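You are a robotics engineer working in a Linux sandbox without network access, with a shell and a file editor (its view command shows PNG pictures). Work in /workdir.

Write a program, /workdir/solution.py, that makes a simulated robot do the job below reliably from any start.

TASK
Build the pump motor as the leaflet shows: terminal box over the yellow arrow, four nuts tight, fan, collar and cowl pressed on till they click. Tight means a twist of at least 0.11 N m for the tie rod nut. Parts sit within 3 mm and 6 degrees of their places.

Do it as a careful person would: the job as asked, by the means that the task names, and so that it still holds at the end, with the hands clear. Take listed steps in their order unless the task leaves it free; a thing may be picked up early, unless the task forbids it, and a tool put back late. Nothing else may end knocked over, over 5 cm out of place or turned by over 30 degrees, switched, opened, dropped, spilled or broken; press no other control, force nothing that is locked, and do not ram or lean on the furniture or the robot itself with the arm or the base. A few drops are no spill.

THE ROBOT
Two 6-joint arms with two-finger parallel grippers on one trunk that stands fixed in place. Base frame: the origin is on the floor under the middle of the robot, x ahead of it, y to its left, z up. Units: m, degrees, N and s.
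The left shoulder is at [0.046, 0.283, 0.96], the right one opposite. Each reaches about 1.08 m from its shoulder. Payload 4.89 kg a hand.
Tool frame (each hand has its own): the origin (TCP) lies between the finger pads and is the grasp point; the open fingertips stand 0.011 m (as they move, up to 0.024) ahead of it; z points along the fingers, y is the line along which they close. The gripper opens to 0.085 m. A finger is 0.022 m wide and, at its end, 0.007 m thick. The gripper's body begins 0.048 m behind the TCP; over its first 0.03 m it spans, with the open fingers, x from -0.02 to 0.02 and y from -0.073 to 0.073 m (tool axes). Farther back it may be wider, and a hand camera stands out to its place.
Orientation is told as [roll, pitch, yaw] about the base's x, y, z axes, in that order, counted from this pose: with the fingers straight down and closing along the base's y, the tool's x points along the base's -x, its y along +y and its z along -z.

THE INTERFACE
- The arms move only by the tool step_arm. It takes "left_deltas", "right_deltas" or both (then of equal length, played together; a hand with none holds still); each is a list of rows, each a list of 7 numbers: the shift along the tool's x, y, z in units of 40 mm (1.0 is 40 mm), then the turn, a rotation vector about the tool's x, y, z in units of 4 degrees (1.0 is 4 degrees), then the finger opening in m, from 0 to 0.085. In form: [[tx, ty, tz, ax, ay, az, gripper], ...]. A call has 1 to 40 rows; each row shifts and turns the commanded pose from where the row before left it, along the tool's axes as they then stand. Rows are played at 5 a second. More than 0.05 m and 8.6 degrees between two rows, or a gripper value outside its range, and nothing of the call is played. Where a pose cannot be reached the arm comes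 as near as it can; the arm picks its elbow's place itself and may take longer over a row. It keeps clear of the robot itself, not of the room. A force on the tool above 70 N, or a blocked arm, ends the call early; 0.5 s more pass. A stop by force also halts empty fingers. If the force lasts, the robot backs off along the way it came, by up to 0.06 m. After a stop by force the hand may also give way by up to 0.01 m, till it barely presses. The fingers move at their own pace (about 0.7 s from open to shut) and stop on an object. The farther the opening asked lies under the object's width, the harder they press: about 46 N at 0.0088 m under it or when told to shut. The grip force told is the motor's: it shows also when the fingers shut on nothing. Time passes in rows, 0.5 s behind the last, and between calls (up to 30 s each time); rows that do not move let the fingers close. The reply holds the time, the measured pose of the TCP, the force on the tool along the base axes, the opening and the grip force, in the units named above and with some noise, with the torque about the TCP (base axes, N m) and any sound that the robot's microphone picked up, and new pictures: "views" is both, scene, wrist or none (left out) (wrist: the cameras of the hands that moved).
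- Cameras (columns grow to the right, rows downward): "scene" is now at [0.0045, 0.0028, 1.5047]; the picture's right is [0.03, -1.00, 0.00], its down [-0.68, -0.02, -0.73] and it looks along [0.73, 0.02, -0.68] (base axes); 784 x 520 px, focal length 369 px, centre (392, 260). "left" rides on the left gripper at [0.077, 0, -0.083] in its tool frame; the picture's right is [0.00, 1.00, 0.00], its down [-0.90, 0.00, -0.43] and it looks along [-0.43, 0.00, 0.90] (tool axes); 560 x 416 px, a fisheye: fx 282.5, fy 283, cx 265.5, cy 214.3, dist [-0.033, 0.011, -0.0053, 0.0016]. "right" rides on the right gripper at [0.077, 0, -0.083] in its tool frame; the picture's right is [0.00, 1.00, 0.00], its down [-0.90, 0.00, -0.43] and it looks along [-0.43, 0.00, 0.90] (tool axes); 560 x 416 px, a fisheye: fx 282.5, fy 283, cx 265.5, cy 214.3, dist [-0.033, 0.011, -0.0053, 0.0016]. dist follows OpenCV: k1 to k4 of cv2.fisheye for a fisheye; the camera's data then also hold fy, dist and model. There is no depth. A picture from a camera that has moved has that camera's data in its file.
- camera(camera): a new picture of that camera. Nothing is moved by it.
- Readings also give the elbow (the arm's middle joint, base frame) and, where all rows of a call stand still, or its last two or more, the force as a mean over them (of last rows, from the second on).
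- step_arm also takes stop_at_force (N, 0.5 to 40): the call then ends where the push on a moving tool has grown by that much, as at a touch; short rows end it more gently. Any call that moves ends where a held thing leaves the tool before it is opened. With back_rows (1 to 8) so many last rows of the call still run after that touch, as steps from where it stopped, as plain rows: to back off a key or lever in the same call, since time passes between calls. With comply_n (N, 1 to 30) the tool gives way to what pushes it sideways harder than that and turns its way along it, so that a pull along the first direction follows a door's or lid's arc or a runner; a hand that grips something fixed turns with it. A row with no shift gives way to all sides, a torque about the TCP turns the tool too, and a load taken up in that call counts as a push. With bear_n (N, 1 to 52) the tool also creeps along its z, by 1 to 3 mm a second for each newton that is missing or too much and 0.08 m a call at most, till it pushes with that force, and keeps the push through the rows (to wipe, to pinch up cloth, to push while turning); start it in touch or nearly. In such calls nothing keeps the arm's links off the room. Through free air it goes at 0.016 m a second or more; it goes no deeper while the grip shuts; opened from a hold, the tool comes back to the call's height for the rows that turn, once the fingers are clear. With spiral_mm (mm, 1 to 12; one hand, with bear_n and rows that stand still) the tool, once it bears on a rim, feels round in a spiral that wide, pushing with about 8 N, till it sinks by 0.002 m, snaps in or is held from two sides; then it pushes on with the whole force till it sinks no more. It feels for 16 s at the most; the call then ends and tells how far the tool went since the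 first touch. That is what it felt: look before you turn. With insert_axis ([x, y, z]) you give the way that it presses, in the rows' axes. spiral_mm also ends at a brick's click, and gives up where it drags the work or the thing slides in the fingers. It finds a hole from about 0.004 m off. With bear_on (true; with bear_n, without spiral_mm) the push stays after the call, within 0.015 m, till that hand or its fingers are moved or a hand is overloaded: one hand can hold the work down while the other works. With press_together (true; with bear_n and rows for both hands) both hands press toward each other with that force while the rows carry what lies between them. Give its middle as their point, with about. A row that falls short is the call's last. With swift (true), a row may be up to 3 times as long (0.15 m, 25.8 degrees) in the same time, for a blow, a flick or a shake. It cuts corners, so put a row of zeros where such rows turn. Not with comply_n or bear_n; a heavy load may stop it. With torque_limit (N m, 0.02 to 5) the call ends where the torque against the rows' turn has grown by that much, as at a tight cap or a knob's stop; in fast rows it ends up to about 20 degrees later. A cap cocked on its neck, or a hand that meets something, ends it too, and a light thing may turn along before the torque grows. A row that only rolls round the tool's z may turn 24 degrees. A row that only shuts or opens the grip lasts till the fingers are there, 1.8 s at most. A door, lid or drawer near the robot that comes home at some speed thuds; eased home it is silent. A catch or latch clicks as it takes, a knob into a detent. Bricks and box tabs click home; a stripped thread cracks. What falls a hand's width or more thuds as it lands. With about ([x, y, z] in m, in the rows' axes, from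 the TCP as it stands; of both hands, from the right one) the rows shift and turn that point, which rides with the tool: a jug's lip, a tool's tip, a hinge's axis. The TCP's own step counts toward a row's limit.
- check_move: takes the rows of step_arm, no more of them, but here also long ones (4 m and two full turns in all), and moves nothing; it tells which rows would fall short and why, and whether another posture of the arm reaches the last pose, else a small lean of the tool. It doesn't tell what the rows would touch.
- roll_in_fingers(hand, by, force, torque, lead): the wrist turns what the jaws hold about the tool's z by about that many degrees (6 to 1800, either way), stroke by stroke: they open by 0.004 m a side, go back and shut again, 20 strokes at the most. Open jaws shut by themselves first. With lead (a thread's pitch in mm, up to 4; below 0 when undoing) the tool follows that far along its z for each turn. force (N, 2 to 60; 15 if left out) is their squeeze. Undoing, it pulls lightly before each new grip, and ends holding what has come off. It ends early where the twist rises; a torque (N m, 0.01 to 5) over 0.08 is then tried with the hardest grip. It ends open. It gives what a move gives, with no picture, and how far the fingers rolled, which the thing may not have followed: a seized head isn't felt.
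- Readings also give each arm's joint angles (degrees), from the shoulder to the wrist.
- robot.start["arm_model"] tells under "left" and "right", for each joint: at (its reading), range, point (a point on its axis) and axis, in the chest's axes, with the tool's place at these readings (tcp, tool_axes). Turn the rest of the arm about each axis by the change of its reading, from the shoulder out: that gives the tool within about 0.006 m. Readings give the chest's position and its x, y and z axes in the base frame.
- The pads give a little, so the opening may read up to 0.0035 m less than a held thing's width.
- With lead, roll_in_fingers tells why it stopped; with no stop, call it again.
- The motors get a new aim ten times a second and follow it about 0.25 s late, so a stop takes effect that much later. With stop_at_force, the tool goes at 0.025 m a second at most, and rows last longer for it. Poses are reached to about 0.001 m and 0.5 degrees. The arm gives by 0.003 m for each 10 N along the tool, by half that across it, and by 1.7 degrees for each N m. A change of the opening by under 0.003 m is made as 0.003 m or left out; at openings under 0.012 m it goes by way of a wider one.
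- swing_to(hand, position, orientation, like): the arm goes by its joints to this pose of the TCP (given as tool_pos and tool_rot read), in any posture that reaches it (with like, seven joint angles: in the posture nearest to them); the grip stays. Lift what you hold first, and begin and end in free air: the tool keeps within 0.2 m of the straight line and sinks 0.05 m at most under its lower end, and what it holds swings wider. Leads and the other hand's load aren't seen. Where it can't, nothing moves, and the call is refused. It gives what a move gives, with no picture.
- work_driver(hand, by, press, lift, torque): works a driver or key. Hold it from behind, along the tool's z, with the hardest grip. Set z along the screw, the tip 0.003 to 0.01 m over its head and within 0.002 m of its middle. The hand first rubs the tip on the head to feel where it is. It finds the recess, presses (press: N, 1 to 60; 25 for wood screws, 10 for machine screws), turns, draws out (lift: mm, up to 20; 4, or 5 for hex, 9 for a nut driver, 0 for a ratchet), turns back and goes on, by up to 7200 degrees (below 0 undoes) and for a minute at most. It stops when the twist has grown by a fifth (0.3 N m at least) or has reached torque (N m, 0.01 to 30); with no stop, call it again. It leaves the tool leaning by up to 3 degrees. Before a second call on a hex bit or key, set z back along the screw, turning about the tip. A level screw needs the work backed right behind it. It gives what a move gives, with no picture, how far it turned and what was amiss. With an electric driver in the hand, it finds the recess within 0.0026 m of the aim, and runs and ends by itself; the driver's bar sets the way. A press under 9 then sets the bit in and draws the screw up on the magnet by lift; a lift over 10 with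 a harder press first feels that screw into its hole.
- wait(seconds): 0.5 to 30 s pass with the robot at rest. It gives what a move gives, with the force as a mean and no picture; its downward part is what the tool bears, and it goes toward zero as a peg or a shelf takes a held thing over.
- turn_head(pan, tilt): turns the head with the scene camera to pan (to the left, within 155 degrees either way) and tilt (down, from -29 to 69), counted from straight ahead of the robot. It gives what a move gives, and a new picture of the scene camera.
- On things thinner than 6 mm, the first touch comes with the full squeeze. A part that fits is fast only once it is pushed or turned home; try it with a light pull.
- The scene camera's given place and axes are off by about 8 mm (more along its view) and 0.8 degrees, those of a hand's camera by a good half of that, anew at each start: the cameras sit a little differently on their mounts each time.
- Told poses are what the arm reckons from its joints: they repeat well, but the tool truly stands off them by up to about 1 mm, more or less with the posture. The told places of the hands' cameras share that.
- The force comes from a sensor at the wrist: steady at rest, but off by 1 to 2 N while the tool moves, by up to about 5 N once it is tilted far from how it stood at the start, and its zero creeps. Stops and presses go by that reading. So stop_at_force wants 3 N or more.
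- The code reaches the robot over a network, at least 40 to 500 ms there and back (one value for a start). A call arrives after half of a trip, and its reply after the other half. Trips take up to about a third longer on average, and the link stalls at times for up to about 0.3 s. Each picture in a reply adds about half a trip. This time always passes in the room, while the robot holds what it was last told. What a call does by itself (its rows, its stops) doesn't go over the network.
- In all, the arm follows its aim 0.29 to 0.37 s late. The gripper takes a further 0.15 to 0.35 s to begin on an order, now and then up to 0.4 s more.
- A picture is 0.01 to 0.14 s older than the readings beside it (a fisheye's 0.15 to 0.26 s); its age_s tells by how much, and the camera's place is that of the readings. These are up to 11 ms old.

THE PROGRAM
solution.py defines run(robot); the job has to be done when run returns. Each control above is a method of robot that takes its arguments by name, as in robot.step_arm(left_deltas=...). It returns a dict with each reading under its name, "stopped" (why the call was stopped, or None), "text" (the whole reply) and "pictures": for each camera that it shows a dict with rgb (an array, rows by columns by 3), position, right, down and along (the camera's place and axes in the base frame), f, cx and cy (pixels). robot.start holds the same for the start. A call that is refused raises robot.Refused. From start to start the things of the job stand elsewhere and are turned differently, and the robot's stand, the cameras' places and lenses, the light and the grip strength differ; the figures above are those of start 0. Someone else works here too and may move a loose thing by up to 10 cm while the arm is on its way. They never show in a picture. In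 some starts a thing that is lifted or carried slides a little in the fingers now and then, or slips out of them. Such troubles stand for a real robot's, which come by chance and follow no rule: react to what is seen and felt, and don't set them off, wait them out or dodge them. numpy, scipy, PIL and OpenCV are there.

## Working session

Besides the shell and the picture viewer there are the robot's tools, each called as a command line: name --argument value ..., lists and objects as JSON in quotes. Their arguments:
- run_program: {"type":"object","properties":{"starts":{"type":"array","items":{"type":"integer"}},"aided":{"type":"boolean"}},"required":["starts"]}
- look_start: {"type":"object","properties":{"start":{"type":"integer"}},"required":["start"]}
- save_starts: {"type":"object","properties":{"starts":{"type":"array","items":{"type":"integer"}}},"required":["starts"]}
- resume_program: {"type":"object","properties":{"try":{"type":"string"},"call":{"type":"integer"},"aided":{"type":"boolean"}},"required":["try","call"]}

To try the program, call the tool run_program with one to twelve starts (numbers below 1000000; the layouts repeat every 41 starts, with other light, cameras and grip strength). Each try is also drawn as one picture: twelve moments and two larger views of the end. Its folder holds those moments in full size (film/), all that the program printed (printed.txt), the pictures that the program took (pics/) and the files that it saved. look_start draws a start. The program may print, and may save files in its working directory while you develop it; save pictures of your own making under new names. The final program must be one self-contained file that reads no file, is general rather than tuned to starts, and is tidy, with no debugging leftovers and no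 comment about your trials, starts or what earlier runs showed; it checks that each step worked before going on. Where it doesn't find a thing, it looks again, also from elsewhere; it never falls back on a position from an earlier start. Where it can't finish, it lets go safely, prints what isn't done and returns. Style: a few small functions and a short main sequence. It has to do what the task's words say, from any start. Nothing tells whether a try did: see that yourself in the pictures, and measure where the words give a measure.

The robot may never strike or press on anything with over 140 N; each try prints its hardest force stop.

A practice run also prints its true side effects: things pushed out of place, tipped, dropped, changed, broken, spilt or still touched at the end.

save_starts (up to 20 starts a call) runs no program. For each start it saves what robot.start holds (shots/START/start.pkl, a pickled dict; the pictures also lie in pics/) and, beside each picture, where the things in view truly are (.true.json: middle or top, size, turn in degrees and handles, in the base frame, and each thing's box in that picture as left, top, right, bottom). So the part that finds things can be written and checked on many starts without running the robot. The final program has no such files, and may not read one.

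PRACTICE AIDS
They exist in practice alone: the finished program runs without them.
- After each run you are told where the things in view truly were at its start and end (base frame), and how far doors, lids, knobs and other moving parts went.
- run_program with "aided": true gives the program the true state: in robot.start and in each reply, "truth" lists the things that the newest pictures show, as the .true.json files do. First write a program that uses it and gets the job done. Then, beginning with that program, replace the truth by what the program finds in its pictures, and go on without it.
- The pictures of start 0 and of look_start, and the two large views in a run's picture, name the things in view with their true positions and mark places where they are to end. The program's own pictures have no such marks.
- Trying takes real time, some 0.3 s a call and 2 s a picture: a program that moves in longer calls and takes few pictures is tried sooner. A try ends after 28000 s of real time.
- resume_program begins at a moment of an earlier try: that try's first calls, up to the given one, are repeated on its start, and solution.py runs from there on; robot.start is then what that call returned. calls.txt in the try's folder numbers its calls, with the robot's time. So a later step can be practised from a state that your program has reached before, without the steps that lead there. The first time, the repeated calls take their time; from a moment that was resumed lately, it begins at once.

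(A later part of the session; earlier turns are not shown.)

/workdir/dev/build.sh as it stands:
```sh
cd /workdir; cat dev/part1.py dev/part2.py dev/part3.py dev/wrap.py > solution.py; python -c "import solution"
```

run_program --starts '[40,24,26,27,29,30,32,34,35,38,39,45]'

```text
start 40: the program ran to its end; ended at 1478 s after 827 calls; force stops 0; side effects: none; picture: runs/053_start40/film.png
truly, at the start (base frame, m): wave washer middle [0.73, 0.37, 0.755], turned -90.0 degrees; orange-sealed bearing middle [0.837, 0.158, 0.745], turned -98.0 degrees; orange-sealed bearing middle [0.729, 0.231, 0.745], turned -98.0 degrees; motor rotor middle [0.87, 0.24, 0.825], turned -90.0 degrees; upright stator housing middle [0.99, -0.141, 0.778], turned -72.0 degrees; rear end shield middle [0.855, 0.414, 0.749], turned -52.0 degrees; tie rod nut middle [0.705, -0.192, 0.745], turned -34.0 degrees; tie rod nut middle [0.67, -0.11, 0.745], turned -45.0 degrees; cooling fan middle [0.807, -0.236, 0.751], turned -87.0 degrees; fan collar middle [0.855, -0.358, 0.744], turned -107.0 degrees; fan cowl middle [1.004, -0.339, 0.765], turned -74.0 degrees
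truly, at the end (base frame, m): upright stator housing middle [0.838, 0.04, 0.83], turned -90.0 degrees; rear end shield middle [0.85, 0.041, 0.873], turned -90.0 degrees; tie rod nut middle [0.811, 0.079, 0.881], turned -157.0 degrees; fan cowl middle [0.85, 0.041, 0.898], turned -49.0 degrees; nut driver middle [0.685, 0.039, 0.755], turned -84.0 degrees
Done: the motor is built.

start 24: the program ran to its end; ended at 1433 s after 795 calls; force stops 0; side effects: none; picture: runs/053_start24/film.png
truly, at the start (base frame, m): wave washer middle [0.73, 0.37, 0.755], turned -90.0 degrees; orange-sealed bearing middle [0.779, 0.138, 0.745], turned -82.0 degrees; orange-sealed bearing middle [0.746, 0.299, 0.745], turned -56.0 degrees; motor rotor middle [0.87, 0.24, 0.825], turned -90.0 degrees; upright stator housing middle [0.831, -0.19, 0.778], turned -93.0 degrees; rear end shield middle [0.895, 0.382, 0.749], turned -90.0 degrees; tie rod nut middle [0.696, -0.117, 0.745], turned -102.0 degrees; tie rod nut middle [0.675, -0.034, 0.745], turned -108.0 degrees; tie rod nut middle [0.637, -0.11, 0.745], turned -81.0 degrees; cooling fan middle [0.828, -0.334, 0.751], turned -76.0 degrees; fan collar middle [0.71, -0.235, 0.744], turned -85.0 degrees; fan cowl middle [1.049, -0.264, 0.765], turned -69.0 degrees; nut driver middle [0.664, 0.141, 0.755], turned -97.0 degrees
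truly, at the end (base frame, m): upright stator housing middle [0.838, 0.04, 0.83], turned -90.0 degrees; rear end shield middle [0.85, 0.04, 0.873], turned -90.0 degrees; tie rod nut middle [0.811, 0.079, 0.881], turned -98.0 degrees; fan cowl middle [0.85, 0.04, 0.898], turned -48.0 degrees; nut driver middle [0.664, 0.141, 0.755], turned -97.0 degrees
Done: the motor is built.

start 26: the program ran to its end; ended at 1785 s after 910 calls; force stops 0; side effects: none; picture: runs/053_start26/film.png
truly, at the start (base frame, m): wave washer middle [0.73, 0.37, 0.755], turned -90.0 degrees; orange-sealed bearing middle [0.795, 0.187, 0.745], turned -78.0 degrees; orange-sealed bearing middle [0.742, 0.273, 0.745], turned -85.0 degrees; motor rotor middle [0.87, 0.24, 0.825], turned -90.0 degrees; upright stator housing middle [0.912, -0.1, 0.778], turned -103.0 degrees; rear end shield middle [0.988, 0.314, 0.749], turned -95.0 degrees; tie rod nut middle [0.613, -0.133, 0.745], turned -16.0 degrees; cooling fan middle [0.808, -0.266, 0.751], turned -91.0 degrees; fan collar middle [0.644, -0.284, 0.744], turned -98.0 degrees; fan cowl middle [1.004, -0.316, 0.765], turned -94.0 degrees; nut driver middle [0.631, 0.114, 0.755], turned -84.0 degrees
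truly, at the end (base frame, m): upright stator housing middle [0.838, 0.04, 0.83], turned -90.0 degrees; rear end shield middle [0.849, 0.04, 0.873], turned -90.0 degrees; tie rod nut middle [0.811, 0.079, 0.881], turned -41.0 degrees; fan cowl middle [0.849, 0.04, 0.898], turned -70.0 degrees; nut driver middle [0.631, 0.114, 0.755], turned -84.0 degrees
Looking again: the stator housing slipped out.
Done: the motor is built.

start 27: the program ran to its end; ended at 1553 s after 799 calls; force stops 0; side effects: none; picture: runs/053_start27/film.png
truly, at the start (base frame, m): wave washer middle [0.73, 0.37, 0.755], turned -90.0 degrees; orange-sealed bearing middle [0.757, 0.2, 0.745], turned -81.0 degrees; orange-sealed bearing middle [0.678, 0.221, 0.745], turned -69.0 degrees; motor rotor middle [0.87, 0.24, 0.825], turned -90.0 degrees; upright stator housing middle [0.955, -0.108, 0.778], turned -91.0 degrees; rear end shield middle [0.904, 0.395, 0.749], turned -95.0 degrees; tie rod nut middle [0.667, -0.152, 0.745], turned -104.0 degrees; cooling fan middle [0.885, -0.379, 0.751], turned -77.0 degrees; fan collar middle [0.819, -0.222, 0.744], turned -106.0 degrees; fan cowl middle [1.023, -0.239, 0.765], turned -102.0 degrees
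truly, at the end (base frame, m): upright stator housing middle [0.838, 0.04, 0.83], turned -90.0 degrees; rear end shield middle [0.85, 0.04, 0.873], turned -90.0 degrees; tie rod nut middle [0.811, 0.079, 0.881], turned -99.0 degrees; fan cowl middle [0.85, 0.04, 0.898], turned -82.0 degrees
Done: the motor is built.

start 29: the program ran to its end; ended at 475 s after 239 calls; force stops 0; side effects: none; picture: runs/053_start29/film.png
truly, at the start (base frame, m): wave washer middle [0.73, 0.37, 0.755], turned -90.0 degrees; orange-sealed bearing middle [0.807, 0.28, 0.745], turned -107.0 degrees; orange-sealed bearing middle [0.7, 0.233, 0.745], turned -53.0 degrees; motor rotor middle [0.87, 0.24, 0.825], turned -90.0 degrees; upright stator housing middle [0.842, -0.112, 0.778], turned -105.0 degrees; rear end shield middle [0.989, 0.323, 0.749], turned -119.0 degrees; tie rod nut middle [0.738, -0.114, 0.745], turned -64.0 degrees; tie rod nut middle [0.664, -0.128, 0.745], turned -48.0 degrees; tie rod nut middle [0.717, -0.081, 0.745], turned -75.0 degrees; tie rod nut middle [0.711, -0.236, 0.745], turned -36.0 degrees; cooling fan middle [0.896, -0.265, 0.751], turned -103.0 degrees; fan collar middle [0.806, -0.289, 0.744], turned -127.0 degrees; fan cowl middle [1.032, -0.187, 0.765], turned -83.0 degrees; nut driver middle [0.664, 0.057, 0.755], turned -70.0 degrees
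truly, at the end (base frame, m): wave washer middle [0.794, 0.252, 0.747], turned 1.0 degrees; orange-sealed bearing middle [0.807, 0.28, 0.745], turned -107.0 degrees; orange-sealed bearing middle [0.7, 0.233, 0.745], turned -53.0 degrees; motor rotor middle [0.87, 0.24, 0.825], turned -90.0 degrees; upright stator housing middle [0.842, -0.112, 0.778], turned -105.0 degrees; rear end shield middle [0.989, 0.323, 0.749], turned -119.0 degrees; tie rod nut middle [0.738, -0.114, 0.745], turned -64.0 degrees; tie rod nut middle [0.664, -0.128, 0.745], turned -48.0 degrees; tie rod nut middle [0.717, -0.081, 0.745], turned -75.0 degrees; tie rod nut middle [0.711, -0.236, 0.745], turned -36.0 degrees; cooling fan middle [0.896, -0.265, 0.751], turned -103.0 degrees; fan collar middle [0.806, -0.289, 0.744], turned -127.0 degrees; fan cowl middle [1.032, -0.187, 0.765], turned -83.0 degrees; nut driver middle [0.664, 0.057, 0.755], turned -70.0 degrees
Looking again: the wave washer slipped out.
Not done: the wave washer could not be fitted. Still to fit: wave washer, bearing, rotor, stator housing, bearing, rear end shield, nut, nut, nut, nut, fan, collar, cowl

start 30: the program ran to its end; ended at 1393 s after 812 calls; force stops 0; side effects: none; picture: runs/053_start30/film.png
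truly, at the start (base frame, m): wave washer middle [0.73, 0.37, 0.755], turned -90.0 degrees; orange-sealed bearing middle [0.789, 0.257, 0.745], turned -58.0 degrees; orange-sealed bearing middle [0.669, 0.168, 0.745], turned -80.0 degrees; motor rotor middle [0.87, 0.24, 0.825], turned -90.0 degrees; upright stator housing middle [0.948, -0.12, 0.778], turned -82.0 degrees; rear end shield middle [0.979, 0.366, 0.749], turned -53.0 degrees; tie rod nut middle [0.673, -0.234, 0.745], turned -83.0 degrees; cooling fan middle [0.809, -0.325, 0.751], turned -91.0 degrees; fan collar middle [0.848, -0.226, 0.744], turned -53.0 degrees; fan cowl middle [1.013, -0.339, 0.765], turned -73.0 degrees; nut driver middle [0.637, -0.017, 0.755], turned -81.0 degrees
truly, at the end (base frame, m): upright stator housing middle [0.838, 0.04, 0.83], turned -90.0 degrees; rear end shield middle [0.85, 0.04, 0.873], turned -91.0 degrees; tie rod nut middle [0.811, 0.079, 0.881], turned -104.0 degrees; fan cowl middle [0.85, 0.04, 0.898], turned -48.0 degrees; nut driver middle [0.637, -0.017, 0.755], turned -81.0 degrees
Done: the motor is built.

start 32: the program ran to its end; ended at 1745 s after 909 calls; force stops 0; side effects: none; picture: runs/053_start32/film.png
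truly, at the start (base frame, m): wave washer middle [0.73, 0.37, 0.755], turned -90.0 degrees; orange-sealed bearing middle [0.74, 0.229, 0.745], turned -67.0 degrees; orange-sealed bearing middle [0.701, 0.305, 0.745], turned -54.0 degrees; motor rotor middle [0.87, 0.24, 0.825], turned -90.0 degrees; upright stator housing middle [0.961, -0.149, 0.778], turned -99.0 degrees; rear end shield middle [0.971, 0.335, 0.749], turned -105.0 degrees; tie rod nut middle [0.681, -0.27, 0.745], turned -14.0 degrees; cooling fan middle [0.856, -0.291, 0.751], turned -82.0 degrees; fan collar middle [0.697, -0.325, 0.744], turned -91.0 degrees; fan cowl middle [1.008, -0.287, 0.765], turned -79.0 degrees; nut driver middle [0.677, -0.056, 0.755], turned -91.0 degrees
truly, at the end (base frame, m): upright stator housing middle [0.838, 0.04, 0.83], turned -90.0 degrees; rear end shield middle [0.85, 0.04, 0.873], turned -90.0 degrees; tie rod nut middle [0.811, 0.079, 0.88], turned -39.0 degrees; fan cowl middle [0.85, 0.04, 0.898], turned -55.0 degrees; nut driver middle [0.677, -0.056, 0.755], turned -91.0 degrees
Looking again: the fan slipped out.
Looking again: the fan slipped out.
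Done: the motor is built.

start 34: the program ran to its end; ended at 1946 s after 963 calls; force stops 0; side effects: none; picture: runs/053_start34/film.png
truly, at the start (base frame, m): wave washer middle [0.73, 0.37, 0.755], turned -90.0 degrees; orange-sealed bearing middle [0.726, 0.22, 0.745], turned -87.0 degrees; orange-sealed bearing middle [0.705, 0.308, 0.745], turned -54.0 degrees; motor rotor middle [0.87, 0.24, 0.825], turned -90.0 degrees; upright stator housing middle [0.946, -0.102, 0.778], turned -64.0 degrees; rear end shield middle [0.833, 0.348, 0.749], turned -91.0 degrees; cooling fan middle [0.838, -0.366, 0.751], turned -57.0 degrees; fan collar middle [0.715, -0.259, 0.744], turned -58.0 degrees; fan cowl middle [0.998, -0.333, 0.765], turned -84.0 degrees
truly, at the end (base frame, m): motor rotor middle [0.85, 0.04, 0.838], turned -52.0 degrees; upright stator housing middle [0.838, 0.04, 0.83], turned -90.0 degrees; rear end shield middle [0.849, 0.04, 0.873], turned -90.0 degrees; tie rod nut middle [0.889, 0.001, 0.881], turned -166.0 degrees; tie rod nut middle [0.811, 0.079, 0.881], turned -39.0 degrees; tie rod nut middle [0.889, 0.079, 0.881], turned -55.0 degrees; fan collar middle [0.85, 0.04, 0.912], turned -42.0 degrees; fan cowl middle [0.85, 0.041, 0.899], turned -59.0 degrees
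Done: the motor is built.

start 35: the program ran to its end; ended at 1532 s after 882 calls; force stops 0; side effects: none; picture: runs/053_start35/film.png
truly, at the start (base frame, m): wave washer middle [0.73, 0.37, 0.755], turned -90.0 degrees; orange-sealed bearing middle [0.736, 0.158, 0.745], turned -68.0 degrees; orange-sealed bearing middle [0.668, 0.208, 0.745], turned -93.0 degrees; motor rotor middle [0.87, 0.24, 0.825], turned -90.0 degrees; upright stator housing middle [0.973, -0.154, 0.778], turned -109.0 degrees; rear end shield middle [0.898, 0.416, 0.749], turned -106.0 degrees; tie rod nut middle [0.797, -0.166, 0.745], turned -77.0 degrees; cooling fan middle [0.821, -0.352, 0.751], turned -69.0 degrees; fan collar middle [0.616, -0.224, 0.744], turned -112.0 degrees; fan cowl middle [1.0, -0.322, 0.765], turned -94.0 degrees; nut driver middle [0.663, -0.029, 0.755], turned -84.0 degrees
truly, at the end (base frame, m): upright stator housing middle [0.838, 0.04, 0.83], turned -90.0 degrees; rear end shield middle [0.85, 0.04, 0.873], turned -91.0 degrees; tie rod nut middle [0.811, 0.079, 0.881], turned -102.0 degrees; fan cowl middle [0.85, 0.04, 0.898], turned -69.0 degrees; nut driver middle [0.663, -0.029, 0.755], turned -84.0 degrees
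Looking again: the stator housing slipped out.
Done: the motor is built.

start 38: the program ran to its end; ended at 1618 s after 919 calls; force stops 0; side effects: none; picture: runs/053_start38/film.png
truly, at the start (base frame, m): wave washer middle [0.73, 0.37, 0.755], turned -90.0 degrees; orange-sealed bearing middle [0.796, 0.153, 0.745], turned -53.0 degrees; orange-sealed bearing middle [0.736, 0.305, 0.745], turned -105.0 degrees; motor rotor middle [0.87, 0.24, 0.825], turned -90.0 degrees; upright stator housing middle [0.854, -0.174, 0.778], turned -88.0 degrees; rear end shield middle [0.913, 0.371, 0.749], turned -49.0 degrees; cooling fan middle [0.878, -0.375, 0.751], turned -59.0 degrees; fan collar middle [0.716, -0.365, 0.744], turned -108.0 degrees; fan cowl middle [1.01, -0.302, 0.765], turned -88.0 degrees; nut driver middle [0.699, 0.055, 0.755], turned -80.0 degrees
truly, at the end (base frame, m): upright stator housing middle [0.838, 0.04, 0.83], turned -90.0 degrees; rear end shield middle [0.849, 0.04, 0.873], turned 0.0 degrees; tie rod nut middle [0.811, 0.079, 0.881], turned -98.0 degrees; fan cowl middle [0.85, 0.04, 0.899], turned -64.0 degrees; nut driver middle [0.699, 0.055, 0.755], turned -80.0 degrees
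Looking again: the fan slipped out.
Done: the motor is built.

start 39: the program ran to its end; ended at 1823 s after 888 calls; force stops 0; side effects: none; picture: runs/053_start39/film.png
truly, at the start (base frame, m): wave washer middle [0.73, 0.37, 0.755], turned -90.0 degrees; orange-sealed bearing middle [0.685, 0.198, 0.745], turned -99.0 degrees; orange-sealed bearing middle [0.781, 0.236, 0.745], turned -103.0 degrees; motor rotor middle [0.87, 0.24, 0.825], turned -90.0 degrees; upright stator housing middle [0.96, -0.14, 0.778], turned -69.0 degrees; rear end shield middle [0.882, 0.434, 0.749], turned -107.0 degrees; cooling fan middle [0.82, -0.352, 0.751], turned -104.0 degrees; fan collar middle [0.69, -0.231, 0.744], turned -99.0 degrees; fan cowl middle [1.026, -0.337, 0.765], turned -88.0 degrees; nut driver middle [0.675, 0.047, 0.755], turned -74.0 degrees
truly, at the end (base frame, m): upright stator housing middle [0.839, 0.04, 0.83], turned -90.0 degrees; rear end shield middle [0.85, 0.04, 0.873], turned -90.0 degrees; tie rod nut middle [0.811, 0.079, 0.881], turned -40.0 degrees; fan cowl middle [0.85, 0.04, 0.898], turned -62.0 degrees; nut driver middle [0.675, 0.047, 0.755], turned -74.0 degrees
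Looking again: the stator housing slipped out.
Looking again: the rear end shield slipped out.
Done: the motor is built.

start 45: the program ran to its end; ended at 1954 s after 1139 calls; force stops 0; side effects: none; picture: runs/053_start45/film.png
truly, at the start (base frame, m): wave washer middle [0.73, 0.37, 0.755], turned -90.0 degrees; orange-sealed bearing middle [0.774, 0.199, 0.745], turned -105.0 degrees; orange-sealed bearing middle [0.707, 0.281, 0.745], turned -126.0 degrees; motor rotor middle [0.87, 0.24, 0.825], turned -90.0 degrees; upright stator housing middle [0.985, -0.134, 0.778], turned -114.0 degrees; rear end shield middle [0.954, 0.351, 0.749], turned -52.0 degrees; tie rod nut middle [0.742, -0.108, 0.745], turned -63.0 degrees; tie rod nut middle [0.815, -0.268, 0.745], turned -74.0 degrees; cooling fan middle [0.859, -0.358, 0.751], turned -84.0 degrees; fan collar middle [0.782, -0.313, 0.744], turned -85.0 degrees; fan cowl middle [1.005, -0.335, 0.765], turned -111.0 degrees; nut driver middle [0.669, 0.072, 0.755], turned -95.0 degrees
truly, at the end (base frame, m): upright stator housing middle [0.838, 0.04, 0.83], turned -90.0 degrees; rear end shield middle [0.85, 0.04, 0.873], turned -91.0 degrees; tie rod nut middle [0.811, 0.079, 0.881], turned -97.0 degrees; fan cowl middle [0.85, 0.04, 0.898], turned -86.0 degrees; nut driver middle [0.669, 0.072, 0.755], turned -95.0 degrees
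Looking again: the wave washer slipped out.
Looking again: the wave washer slipped out.
Looking again: the bearing slipped out.
Looking again: the bearing slipped out.
Looking again: the rear end shield slipped out.
Done: the motor is built.
```

```bash
cd /workdir; ls runs/053_start29/pics | grep png | tr '\n' ' '; sed -n 72,125p runs/053_start29/calls.txt | tr '\n' ';'
```

```text
000_left.png 000_right.png 000_scene.png 004_right.png 008_right.png 012_right.png 015_right.png 020_right.png 023_right.png 027_right.png 030_right.png 034_right.png 038_right.png 044_left.png 048_left.png 051_left.png 055_left.png 059_left.png 062_left.png 066_left.png 070_left.png 073_left.png 077_left.png 083_left.png 088_left.png 100_left.png 104_left.png 107_left.png 111_left.png 117_left.png 122_left.png 128_left.png 131_left.png 134_left.png 138_left.png 144_left.png 149_left.png 154_left.png 158_left.png 161_left.png 164_left.png 170_left.png 175_left.png 180_left.png 183_left.png 187_left.png 190_left.png 196_left.png 200_left.png 206_left.png 209_left.png 212_left.png 216_left.png 222_left.png 226_left.png 231_left.png 235_left.png 238_left.png 241_left.png 247_left.png 251_left.png 257_left.png 260_left.png 263_left.png 266_left.png 272_left.png 276_left.png 72 129.9 s step_arm;73 132.6 s step_arm;74 134.6 s step_arm;75 136.6 s step_arm;76 140.0 s step_arm;77 142.5 s step_arm;78 144.0 s step_arm;79 146.3 s step_arm;80 147.4 s step_arm;81 147.7 s camera;82 150.1 s step_arm;83 151.2 s step_arm;84 151.5 s camera;85 153.8 s step_arm;86 155.0 s step_arm;87 155.3 s camera;88 157.6 s step_arm;89 158.8 s step_arm;90 159.1 s camera;91 172.3 s step_arm;92 174.1 s step_arm;93 179.7 s step_arm;94 181.0 s step_arm;95 181.3 s camera;96 182.6 s step_arm;97 186.1 s step_arm;98 187.3 s step_arm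;99 187.6 s camera;100 189.5 s step_arm;101 191.5 s step_arm;102 194.4 s step_arm;103 195.6 s step_arm;104 195.9 s camera;105 198.2 s step_arm;106 199.4 s step_arm;107 199.7 s camera;108 201.9 s step_arm;109 203.1 s step_arm;110 203.4 s camera;111 205.7 s step_arm;112 206.8 s step_arm;113 207.1 s camera;114 219.8 s step_arm;115 221.6 s step_arm;116 227.1 s step_arm;117 228.3 s step_arm;118 228.6 s camera;119 229.9 s step_arm;120 233.3 s step_arm;121 234.4 s step_arm;122 234.7 s camera;123 236.7 s step_arm;124 238.6 s step_arm;125 241.4 s step_arm;
```

```bash
cd /workdir; python - <<'E'
import cv2,numpy as np
ims=[cv2.imread(f'runs/053_start29/pics/{n}_left.png') for n in ('088','104','107','111','117','122')]
cv2.imwrite('dev/v.png',np.vstack([np.hstack(ims[:3]),np.hstack(ims[3:])]))
E
```

```text
(no output)
```

View /workdir/dev/v.png

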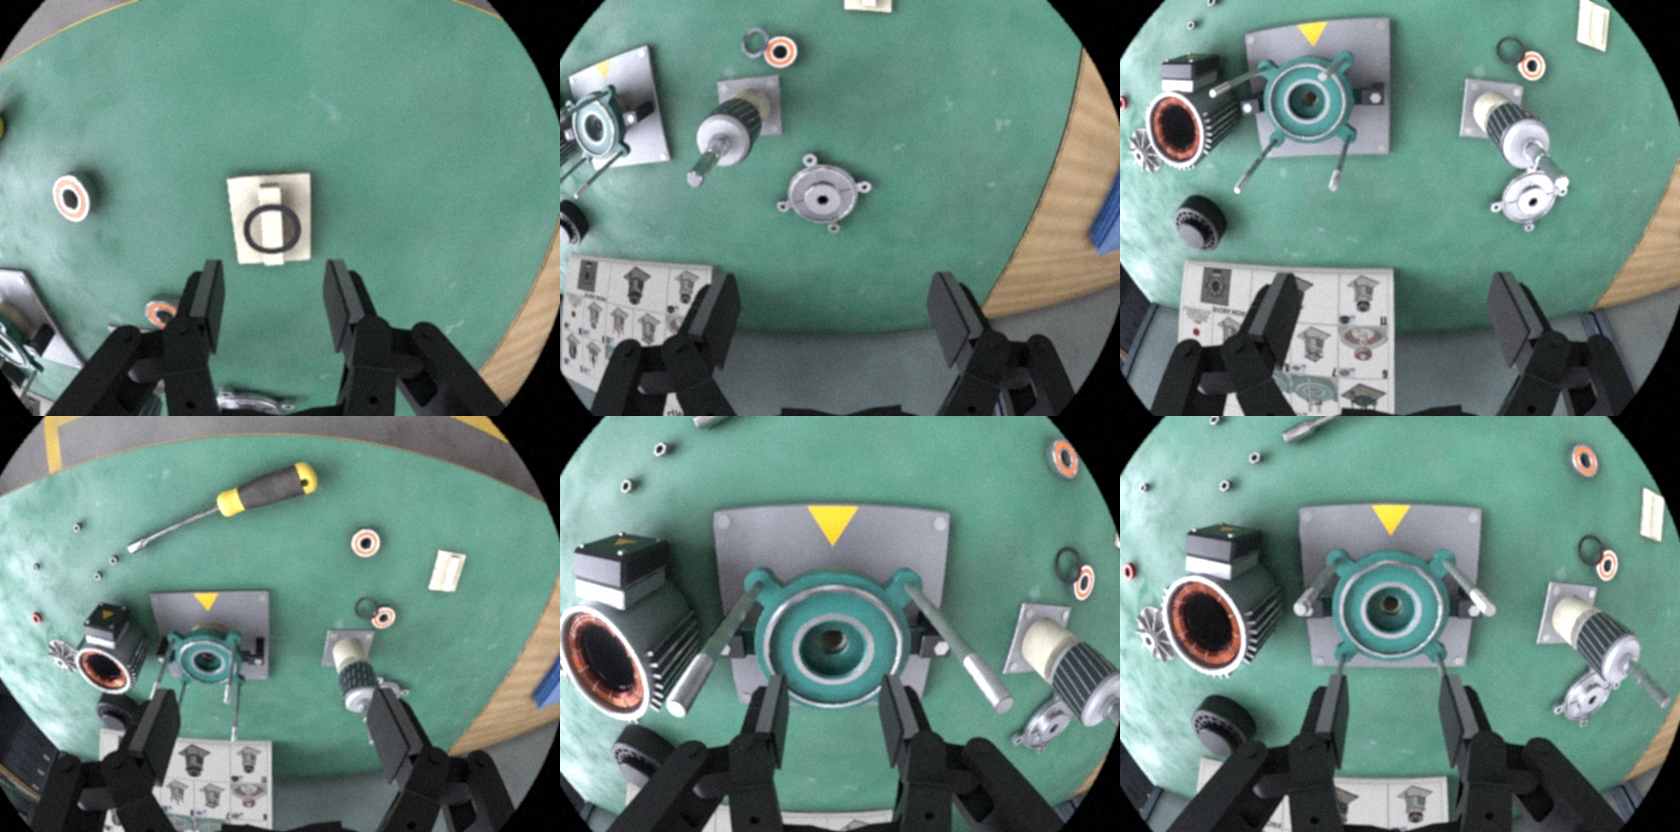

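```bash
cd /workdir; sh dev/build.sh; rm -rf runs/00* runs/01* runs/02*; du -sh runs
```

```text
3.6G	runs
```

run_program --starts '[29,46,47,48,49,50,51,52,53,54,55,56]' --aided true

```text
start 29: the program ran to its end; ended at 653 s after 348 calls; force stops 0; side effects: none; picture: runs/054_start29/film.png
truly, at the start (base frame, m): wave washer middle [0.73, 0.37, 0.755], turned -90.0 degrees; orange-sealed bearing middle [0.807, 0.28, 0.745], turned -107.0 degrees; orange-sealed bearing middle [0.7, 0.233, 0.745], turned -53.0 degrees; motor rotor middle [0.87, 0.24, 0.825], turned -90.0 degrees; upright stator housing middle [0.842, -0.112, 0.778], turned -105.0 degrees; rear end shield middle [0.989, 0.323, 0.749], turned -119.0 degrees; tie rod nut middle [0.738, -0.114, 0.745], turned -64.0 degrees; tie rod nut middle [0.664, -0.128, 0.745], turned -48.0 degrees; tie rod nut middle [0.717, -0.081, 0.745], turned -75.0 degrees; tie rod nut middle [0.711, -0.236, 0.745], turned -36.0 degrees; cooling fan middle [0.896, -0.265, 0.751], turned -103.0 degrees; fan collar middle [0.806, -0.289, 0.744], turned -127.0 degrees; fan cowl middle [1.032, -0.187, 0.765], turned -83.0 degrees; nut driver middle [0.664, 0.057, 0.755], turned -70.0 degrees
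truly, at the end (base frame, m): orange-sealed bearing middle [0.807, 0.28, 0.745], turned -107.0 degrees; orange-sealed bearing middle [0.85, 0.04, 0.789], turned -96.0 degrees; motor rotor middle [0.848, 0.042, 0.838], turned -75.0 degrees; upright stator housing middle [0.819, 0.034, 0.901], turned -52.0 degrees; rear end shield middle [0.989, 0.323, 0.749], turned -119.0 degrees; tie rod nut middle [0.738, -0.114, 0.745], turned -64.0 degrees; tie rod nut middle [0.664, -0.128, 0.745], turned -48.0 degrees; tie rod nut middle [0.717, -0.081, 0.745], turned -75.0 degrees; tie rod nut middle [0.711, -0.236, 0.745], turned -36.0 degrees; cooling fan middle [0.896, -0.265, 0.751], turned -103.0 degrees; fan collar middle [0.806, -0.289, 0.744], turned -127.0 degrees; fan cowl middle [1.032, -0.187, 0.765], turned -83.0 degrees; nut driver middle [0.664, 0.057, 0.755], turned -70.0 degrees
Looking again: the bearing slipped out.
Looking again: the stator housing slipped out.
Not done: the stator housing could not be fitted. Still to fit: stator housing, bearing, rear end shield, nut, nut, nut, nut, fan, collar, cowl

start 46: the program ran to its end; ended at 1535 s after 824 calls; force stops 0; side effects: none; picture: runs/054_start46/film.png
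truly, at the start (base frame, m): wave washer middle [0.73, 0.37, 0.755], turned -90.0 degrees; orange-sealed bearing middle [0.621, 0.15, 0.745], turned -79.0 degrees; orange-sealed bearing middle [0.807, 0.325, 0.745], turned -124.0 degrees; motor rotor middle [0.87, 0.24, 0.825], turned -90.0 degrees; upright stator housing middle [0.94, -0.078, 0.778], turned -131.0 degrees; rear end shield middle [0.932, 0.401, 0.749], turned -112.0 degrees; tie rod nut middle [0.642, -0.001, 0.745], turned -110.0 degrees; tie rod nut middle [0.788, -0.173, 0.745], turned -81.0 degrees; tie rod nut middle [0.794, -0.229, 0.745], turned -33.0 degrees; tie rod nut middle [0.825, -0.297, 0.745], turned -67.0 degrees; cooling fan middle [0.895, -0.282, 0.751], turned -102.0 degrees; fan collar middle [0.731, -0.252, 0.744], turned -127.0 degrees; fan cowl middle [1.02, -0.275, 0.765], turned -71.0 degrees; nut driver middle [0.722, 0.061, 0.755], turned -73.0 degrees
truly, at the end (base frame, m): upright stator housing middle [0.837, 0.04, 0.83], turned -90.0 degrees; rear end shield middle [0.849, 0.041, 0.873], turned 180.0 degrees; tie rod nut middle [0.811, 0.079, 0.881], turned -39.0 degrees; fan cowl middle [0.849, 0.041, 0.898], turned -49.0 degrees; nut driver middle [0.722, 0.061, 0.755], turned -73.0 degrees
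Done: the motor is built.

start 47: the program ran to its end; ended at 1747 s after 962 calls; force stops 0; side effects: none; picture: runs/054_start47/film.png
truly, at the start (base frame, m): wave washer middle [0.73, 0.37, 0.755], turned -90.0 degrees; orange-sealed bearing middle [0.666, 0.181, 0.745], turned -63.0 degrees; orange-sealed bearing middle [0.795, 0.332, 0.745], turned -117.0 degrees; motor rotor middle [0.87, 0.24, 0.825], turned -90.0 degrees; upright stator housing middle [0.911, -0.157, 0.778], turned -103.0 degrees; rear end shield middle [0.838, 0.426, 0.749], turned -85.0 degrees; cooling fan middle [0.837, -0.335, 0.751], turned -60.0 degrees; fan collar middle [0.791, -0.241, 0.744], turned -83.0 degrees; fan cowl middle [0.997, -0.349, 0.765], turned -83.0 degrees; nut driver middle [0.684, -0.024, 0.755], turned -88.0 degrees
truly, at the end (base frame, m): upright stator housing middle [0.839, 0.04, 0.83], turned -90.0 degrees; rear end shield middle [0.85, 0.041, 0.873], turned -90.0 degrees; tie rod nut middle [0.811, 0.079, 0.881], turned -102.0 degrees; fan cowl middle [0.85, 0.041, 0.898], turned -57.0 degrees; nut driver middle [0.684, -0.024, 0.755], turned -88.0 degrees
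Looking again: the bearing slipped out.
Looking again: the bearing slipped out.
Looking again: the stator housing slipped out.
Done: the motor is built.

start 48: the program ran to its end; ended at 1839 s after 1011 calls; force stops 0; side effects: none; picture: runs/054_start48/film.png
truly, at the start (base frame, m): wave washer middle [0.73, 0.37, 0.755], turned -90.0 degrees; orange-sealed bearing middle [0.749, 0.15, 0.745], turned -95.0 degrees; orange-sealed bearing middle [0.74, 0.278, 0.745], turned -54.0 degrees; motor rotor middle [0.87, 0.24, 0.825], turned -90.0 degrees; upright stator housing middle [0.91, -0.12, 0.778], turned -134.0 degrees; rear end shield middle [0.84, 0.427, 0.749], turned -77.0 degrees; tie rod nut middle [0.783, -0.184, 0.745], turned -117.0 degrees; tie rod nut middle [0.772, -0.107, 0.745], turned -47.0 degrees; tie rod nut middle [0.794, -0.147, 0.745], turned -70.0 degrees; tie rod nut middle [0.673, -0.255, 0.745], turned -11.0 degrees; cooling fan middle [0.877, -0.327, 0.751], turned -103.0 degrees; fan collar middle [0.684, -0.205, 0.744], turned -59.0 degrees; fan cowl middle [1.015, -0.298, 0.765], turned -115.0 degrees; nut driver middle [0.688, -0.008, 0.755], turned -86.0 degrees
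truly, at the end (base frame, m): upright stator housing middle [0.838, 0.04, 0.83], turned -90.0 degrees; rear end shield middle [0.849, 0.04, 0.873], turned -90.0 degrees; tie rod nut middle [0.811, 0.079, 0.88], turned 135.0 degrees; fan cowl middle [0.849, 0.04, 0.898], turned -92.0 degrees
Looking again: the nut slipped out.
Done: the motor is built.

start 49: the program ran to its end; ended at 1371 s after 800 calls; force stops 0; side effects: none; picture: runs/054_start49/film.png
truly, at the start (base frame, m): wave washer middle [0.73, 0.37, 0.755], turned -90.0 degrees; orange-sealed bearing middle [0.741, 0.211, 0.745], turned -100.0 degrees; orange-sealed bearing middle [0.76, 0.303, 0.745], turned -97.0 degrees; motor rotor middle [0.87, 0.24, 0.825], turned -90.0 degrees; upright stator housing middle [0.931, -0.125, 0.778], turned -66.0 degrees; rear end shield middle [0.855, 0.395, 0.749], turned -78.0 degrees; tie rod nut middle [0.715, -0.171, 0.745], turned -89.0 degrees; cooling fan middle [0.852, -0.281, 0.751], turned -68.0 degrees; fan collar middle [0.731, -0.242, 0.744], turned -91.0 degrees; fan cowl middle [1.002, -0.269, 0.765], turned -88.0 degrees
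truly, at the end (base frame, m): upright stator housing middle [0.838, 0.04, 0.83], turned -90.0 degrees; rear end shield middle [0.85, 0.04, 0.873], turned -90.0 degrees; tie rod nut middle [0.811, 0.079, 0.881], turned -103.0 degrees; fan cowl middle [0.85, 0.04, 0.898], turned -68.0 degrees
Done: the motor is built.

start 50: the program ran to its end; ended at 1484 s after 834 calls; force stops 0; side effects: none; picture: runs/054_start50/film.png
truly, at the start (base frame, m): wave washer middle [0.73, 0.37, 0.755], turned -90.0 degrees; orange-sealed bearing middle [0.789, 0.213, 0.745], turned -71.0 degrees; orange-sealed bearing middle [0.693, 0.293, 0.745], turned -55.0 degrees; motor rotor middle [0.87, 0.24, 0.825], turned -90.0 degrees; upright stator housing middle [0.934, -0.138, 0.778], turned -107.0 degrees; rear end shield middle [0.96, 0.357, 0.749], turned -106.0 degrees; tie rod nut middle [0.677, -0.117, 0.745], turned -76.0 degrees; tie rod nut middle [0.681, -0.18, 0.745], turned -58.0 degrees; cooling fan middle [0.86, -0.309, 0.751], turned -105.0 degrees; fan collar middle [0.736, -0.357, 0.744], turned -115.0 degrees; fan cowl middle [1.014, -0.288, 0.765], turned -121.0 degrees; nut driver middle [0.717, 0.052, 0.755], turned -102.0 degrees
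truly, at the end (base frame, m): upright stator housing middle [0.837, 0.04, 0.83], turned -91.0 degrees; rear end shield middle [0.85, 0.041, 0.873], turned -90.0 degrees; tie rod nut middle [0.811, 0.079, 0.881], turned 20.0 degrees; fan cowl middle [0.85, 0.041, 0.898], turned -99.0 degrees; nut driver middle [0.717, 0.052, 0.755], turned -102.0 degrees
Looking again: the nut slipped out.
Done: the motor is built.

start 51: the program ran to its end; ended at 1526 s after 831 calls; force stops 0; side effects: none; picture: runs/054_start51/film.png
truly, at the start (base frame, m): wave washer middle [0.73, 0.37, 0.755], turned -90.0 degrees; orange-sealed bearing middle [0.729, 0.094, 0.745], turned -100.0 degrees; orange-sealed bearing middle [0.705, 0.203, 0.745], turned -101.0 degrees; motor rotor middle [0.87, 0.24, 0.825], turned -90.0 degrees; upright stator housing middle [0.937, -0.169, 0.778], turned -94.0 degrees; rear end shield middle [0.922, 0.422, 0.749], turned -67.0 degrees; tie rod nut middle [0.757, -0.047, 0.745], turned -121.0 degrees; tie rod nut middle [0.846, -0.175, 0.745], turned -44.0 degrees; tie rod nut middle [0.773, -0.078, 0.745], turned -34.0 degrees; tie rod nut middle [0.776, -0.209, 0.745], turned -17.0 degrees; cooling fan middle [0.859, -0.309, 0.751], turned -78.0 degrees; fan collar middle [0.621, -0.201, 0.744], turned -104.0 degrees; fan cowl middle [1.007, -0.31, 0.765], turned -83.0 degrees; nut driver middle [0.653, 0.041, 0.755], turned -83.0 degrees
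truly, at the end (base frame, m): upright stator housing middle [0.838, 0.04, 0.83], turned -90.0 degrees; rear end shield middle [0.849, 0.04, 0.873], turned -90.0 degrees; tie rod nut middle [0.811, 0.079, 0.881], turned -162.0 degrees; fan cowl middle [0.849, 0.04, 0.898], turned -56.0 degrees; nut driver middle [0.653, 0.041, 0.755], turned -83.0 degrees
Looking again: the nut slipped out.
Done: the motor is built.

start 52: the program ran to its end; ended at 1499 s after 877 calls; force stops 0; side effects: none; picture: runs/054_start52/film.png
truly, at the start (base frame, m): wave washer middle [0.73, 0.37, 0.755], turned -90.0 degrees; orange-sealed bearing middle [0.644, 0.192, 0.745], turned -117.0 degrees; orange-sealed bearing middle [0.803, 0.272, 0.745], turned -118.0 degrees; motor rotor middle [0.87, 0.24, 0.825], turned -90.0 degrees; upright stator housing middle [0.978, -0.142, 0.778], turned -62.0 degrees; rear end shield middle [0.958, 0.347, 0.749], turned -113.0 degrees; tie rod nut middle [0.827, -0.15, 0.745], turned -108.0 degrees; tie rod nut middle [0.694, -0.178, 0.745], turned -76.0 degrees; tie rod nut middle [0.788, -0.307, 0.745], turned -26.0 degrees; cooling fan middle [0.868, -0.341, 0.751], turned -93.0 degrees; fan collar middle [0.772, -0.383, 0.744], turned -87.0 degrees; fan cowl middle [0.996, -0.316, 0.765], turned -87.0 degrees; nut driver middle [0.681, -0.006, 0.755], turned -91.0 degrees
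truly, at the end (base frame, m): upright stator housing middle [0.838, 0.04, 0.83], turned -91.0 degrees; rear end shield middle [0.85, 0.04, 0.873], turned -91.0 degrees; tie rod nut middle [0.811, 0.079, 0.881], turned -37.0 degrees; fan cowl middle [0.85, 0.04, 0.898], turned -64.0 degrees
Done: the motor is built.

start 53: the program ran to its end; ended at 1483 s after 828 calls; force stops 0; side effects: none; picture: runs/054_start53/film.png
truly, at the start (base frame, m): wave washer middle [0.73, 0.37, 0.755], turned -90.0 degrees; orange-sealed bearing middle [0.692, 0.125, 0.745], turned -81.0 degrees; orange-sealed bearing middle [0.682, 0.295, 0.745], turned -115.0 degrees; motor rotor middle [0.87, 0.24, 0.825], turned -90.0 degrees; upright stator housing middle [0.858, -0.146, 0.778], turned -76.0 degrees; rear end shield middle [1.002, 0.411, 0.749], turned -68.0 degrees; cooling fan middle [0.855, -0.298, 0.751], turned -113.0 degrees; fan collar middle [0.624, -0.198, 0.744], turned -127.0 degrees; fan cowl middle [1.017, -0.325, 0.765], turned -102.0 degrees; nut driver middle [0.629, 0.008, 0.755], turned -89.0 degrees
truly, at the end (base frame, m): upright stator housing middle [0.838, 0.04, 0.83], turned -90.0 degrees; rear end shield middle [0.849, 0.04, 0.873], turned -90.0 degrees; tie rod nut middle [0.811, 0.079, 0.881], turned -40.0 degrees; fan cowl middle [0.849, 0.04, 0.898], turned -78.0 degrees
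Done: the motor is built.

start 54: the program ran to its end; ended at 1656 s after 813 calls; force stops 0; side effects: none; picture: runs/054_start54/film.png
truly, at the start (base frame, m): wave washer middle [0.73, 0.37, 0.755], turned -90.0 degrees; orange-sealed bearing middle [0.798, 0.176, 0.745], turned -62.0 degrees; orange-sealed bearing middle [0.629, 0.184, 0.745], turned -112.0 degrees; motor rotor middle [0.87, 0.24, 0.825], turned -90.0 degrees; upright stator housing middle [0.913, -0.144, 0.778], turned -134.0 degrees; rear end shield middle [0.939, 0.386, 0.749], turned -76.0 degrees; cooling fan middle [0.828, -0.345, 0.751], turned -110.0 degrees; fan collar middle [0.636, -0.25, 0.744], turned -98.0 degrees; fan cowl middle [1.007, -0.299, 0.765], turned -97.0 degrees; nut driver middle [0.67, 0.024, 0.755], turned -65.0 degrees
truly, at the end (base frame, m): upright stator housing middle [0.838, 0.04, 0.83], turned -90.0 degrees; rear end shield middle [0.849, 0.04, 0.873], turned -90.0 degrees; tie rod nut middle [0.811, 0.079, 0.881], turned -43.0 degrees; fan cowl middle [0.849, 0.04, 0.898], turned -74.0 degrees
Done: the motor is built.

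start 55: the program ran to its end; ended at 1436 s after 842 calls; force stops 0; side effects: none; picture: runs/054_start55/film.png
truly, at the start (base frame, m): wave washer middle [0.73, 0.37, 0.755], turned -90.0 degrees; orange-sealed bearing middle [0.743, 0.09, 0.745], turned -101.0 degrees; orange-sealed bearing middle [0.842, 0.351, 0.745], turned -114.0 degrees; motor rotor middle [0.87, 0.24, 0.825], turned -90.0 degrees; upright stator housing middle [0.872, -0.127, 0.778], turned -117.0 degrees; rear end shield middle [1.007, 0.321, 0.749], turned -56.0 degrees; tie rod nut middle [0.63, -0.154, 0.745], turned -34.0 degrees; tie rod nut middle [0.735, -0.258, 0.745], turned -72.0 degrees; cooling fan middle [0.888, -0.339, 0.751], turned -93.0 degrees; fan collar middle [0.702, -0.363, 0.744], turned -123.0 degrees; fan cowl middle [1.011, -0.333, 0.765], turned -78.0 degrees; nut driver middle [0.65, 0.122, 0.755], turned -79.0 degrees
truly, at the end (base frame, m): upright stator housing middle [0.838, 0.04, 0.83], turned -90.0 degrees; rear end shield middle [0.849, 0.04, 0.873], turned -90.0 degrees; tie rod nut middle [0.811, 0.001, 0.881], turned -105.0 degrees; tie rod nut middle [0.811, 0.079, 0.881], turned -42.0 degrees; fan cowl middle [0.849, 0.04, 0.898], turned -49.0 degrees; nut driver middle [0.65, 0.122, 0.755], turned -79.0 degrees
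Done: the motor is built.

start 56: the program ran to its end; ended at 1650 s after 897 calls; force stops 0; side effects: none; picture: runs/054_start56/film.png
truly, at the start (base frame, m): wave washer middle [0.73, 0.37, 0.755], turned -90.0 degrees; orange-sealed bearing middle [0.664, 0.218, 0.745], turned -106.0 degrees; orange-sealed bearing middle [0.688, 0.304, 0.745], turned -81.0 degrees; motor rotor middle [0.87, 0.24, 0.825], turned -90.0 degrees; upright stator housing middle [0.979, -0.054, 0.778], turned -125.0 degrees; rear end shield middle [0.943, 0.384, 0.749], turned -46.0 degrees; cooling fan middle [0.899, -0.376, 0.751], turned -103.0 degrees; fan collar middle [0.66, -0.224, 0.744], turned -74.0 degrees; fan cowl middle [0.989, -0.225, 0.765], turned -96.0 degrees; nut driver middle [0.712, 0.038, 0.755], turned -69.0 degrees
truly, at the end (base frame, m): upright stator housing middle [0.837, 0.04, 0.83], turned -90.0 degrees; rear end shield middle [0.849, 0.04, 0.873], turned -90.0 degrees; tie rod nut middle [0.811, 0.001, 0.881], turned -105.0 degrees; tie rod nut middle [0.811, 0.079, 0.881], turned -103.0 degrees; fan cowl middle [0.849, 0.04, 0.898], turned -78.0 degrees
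Done: the motor is built.
```

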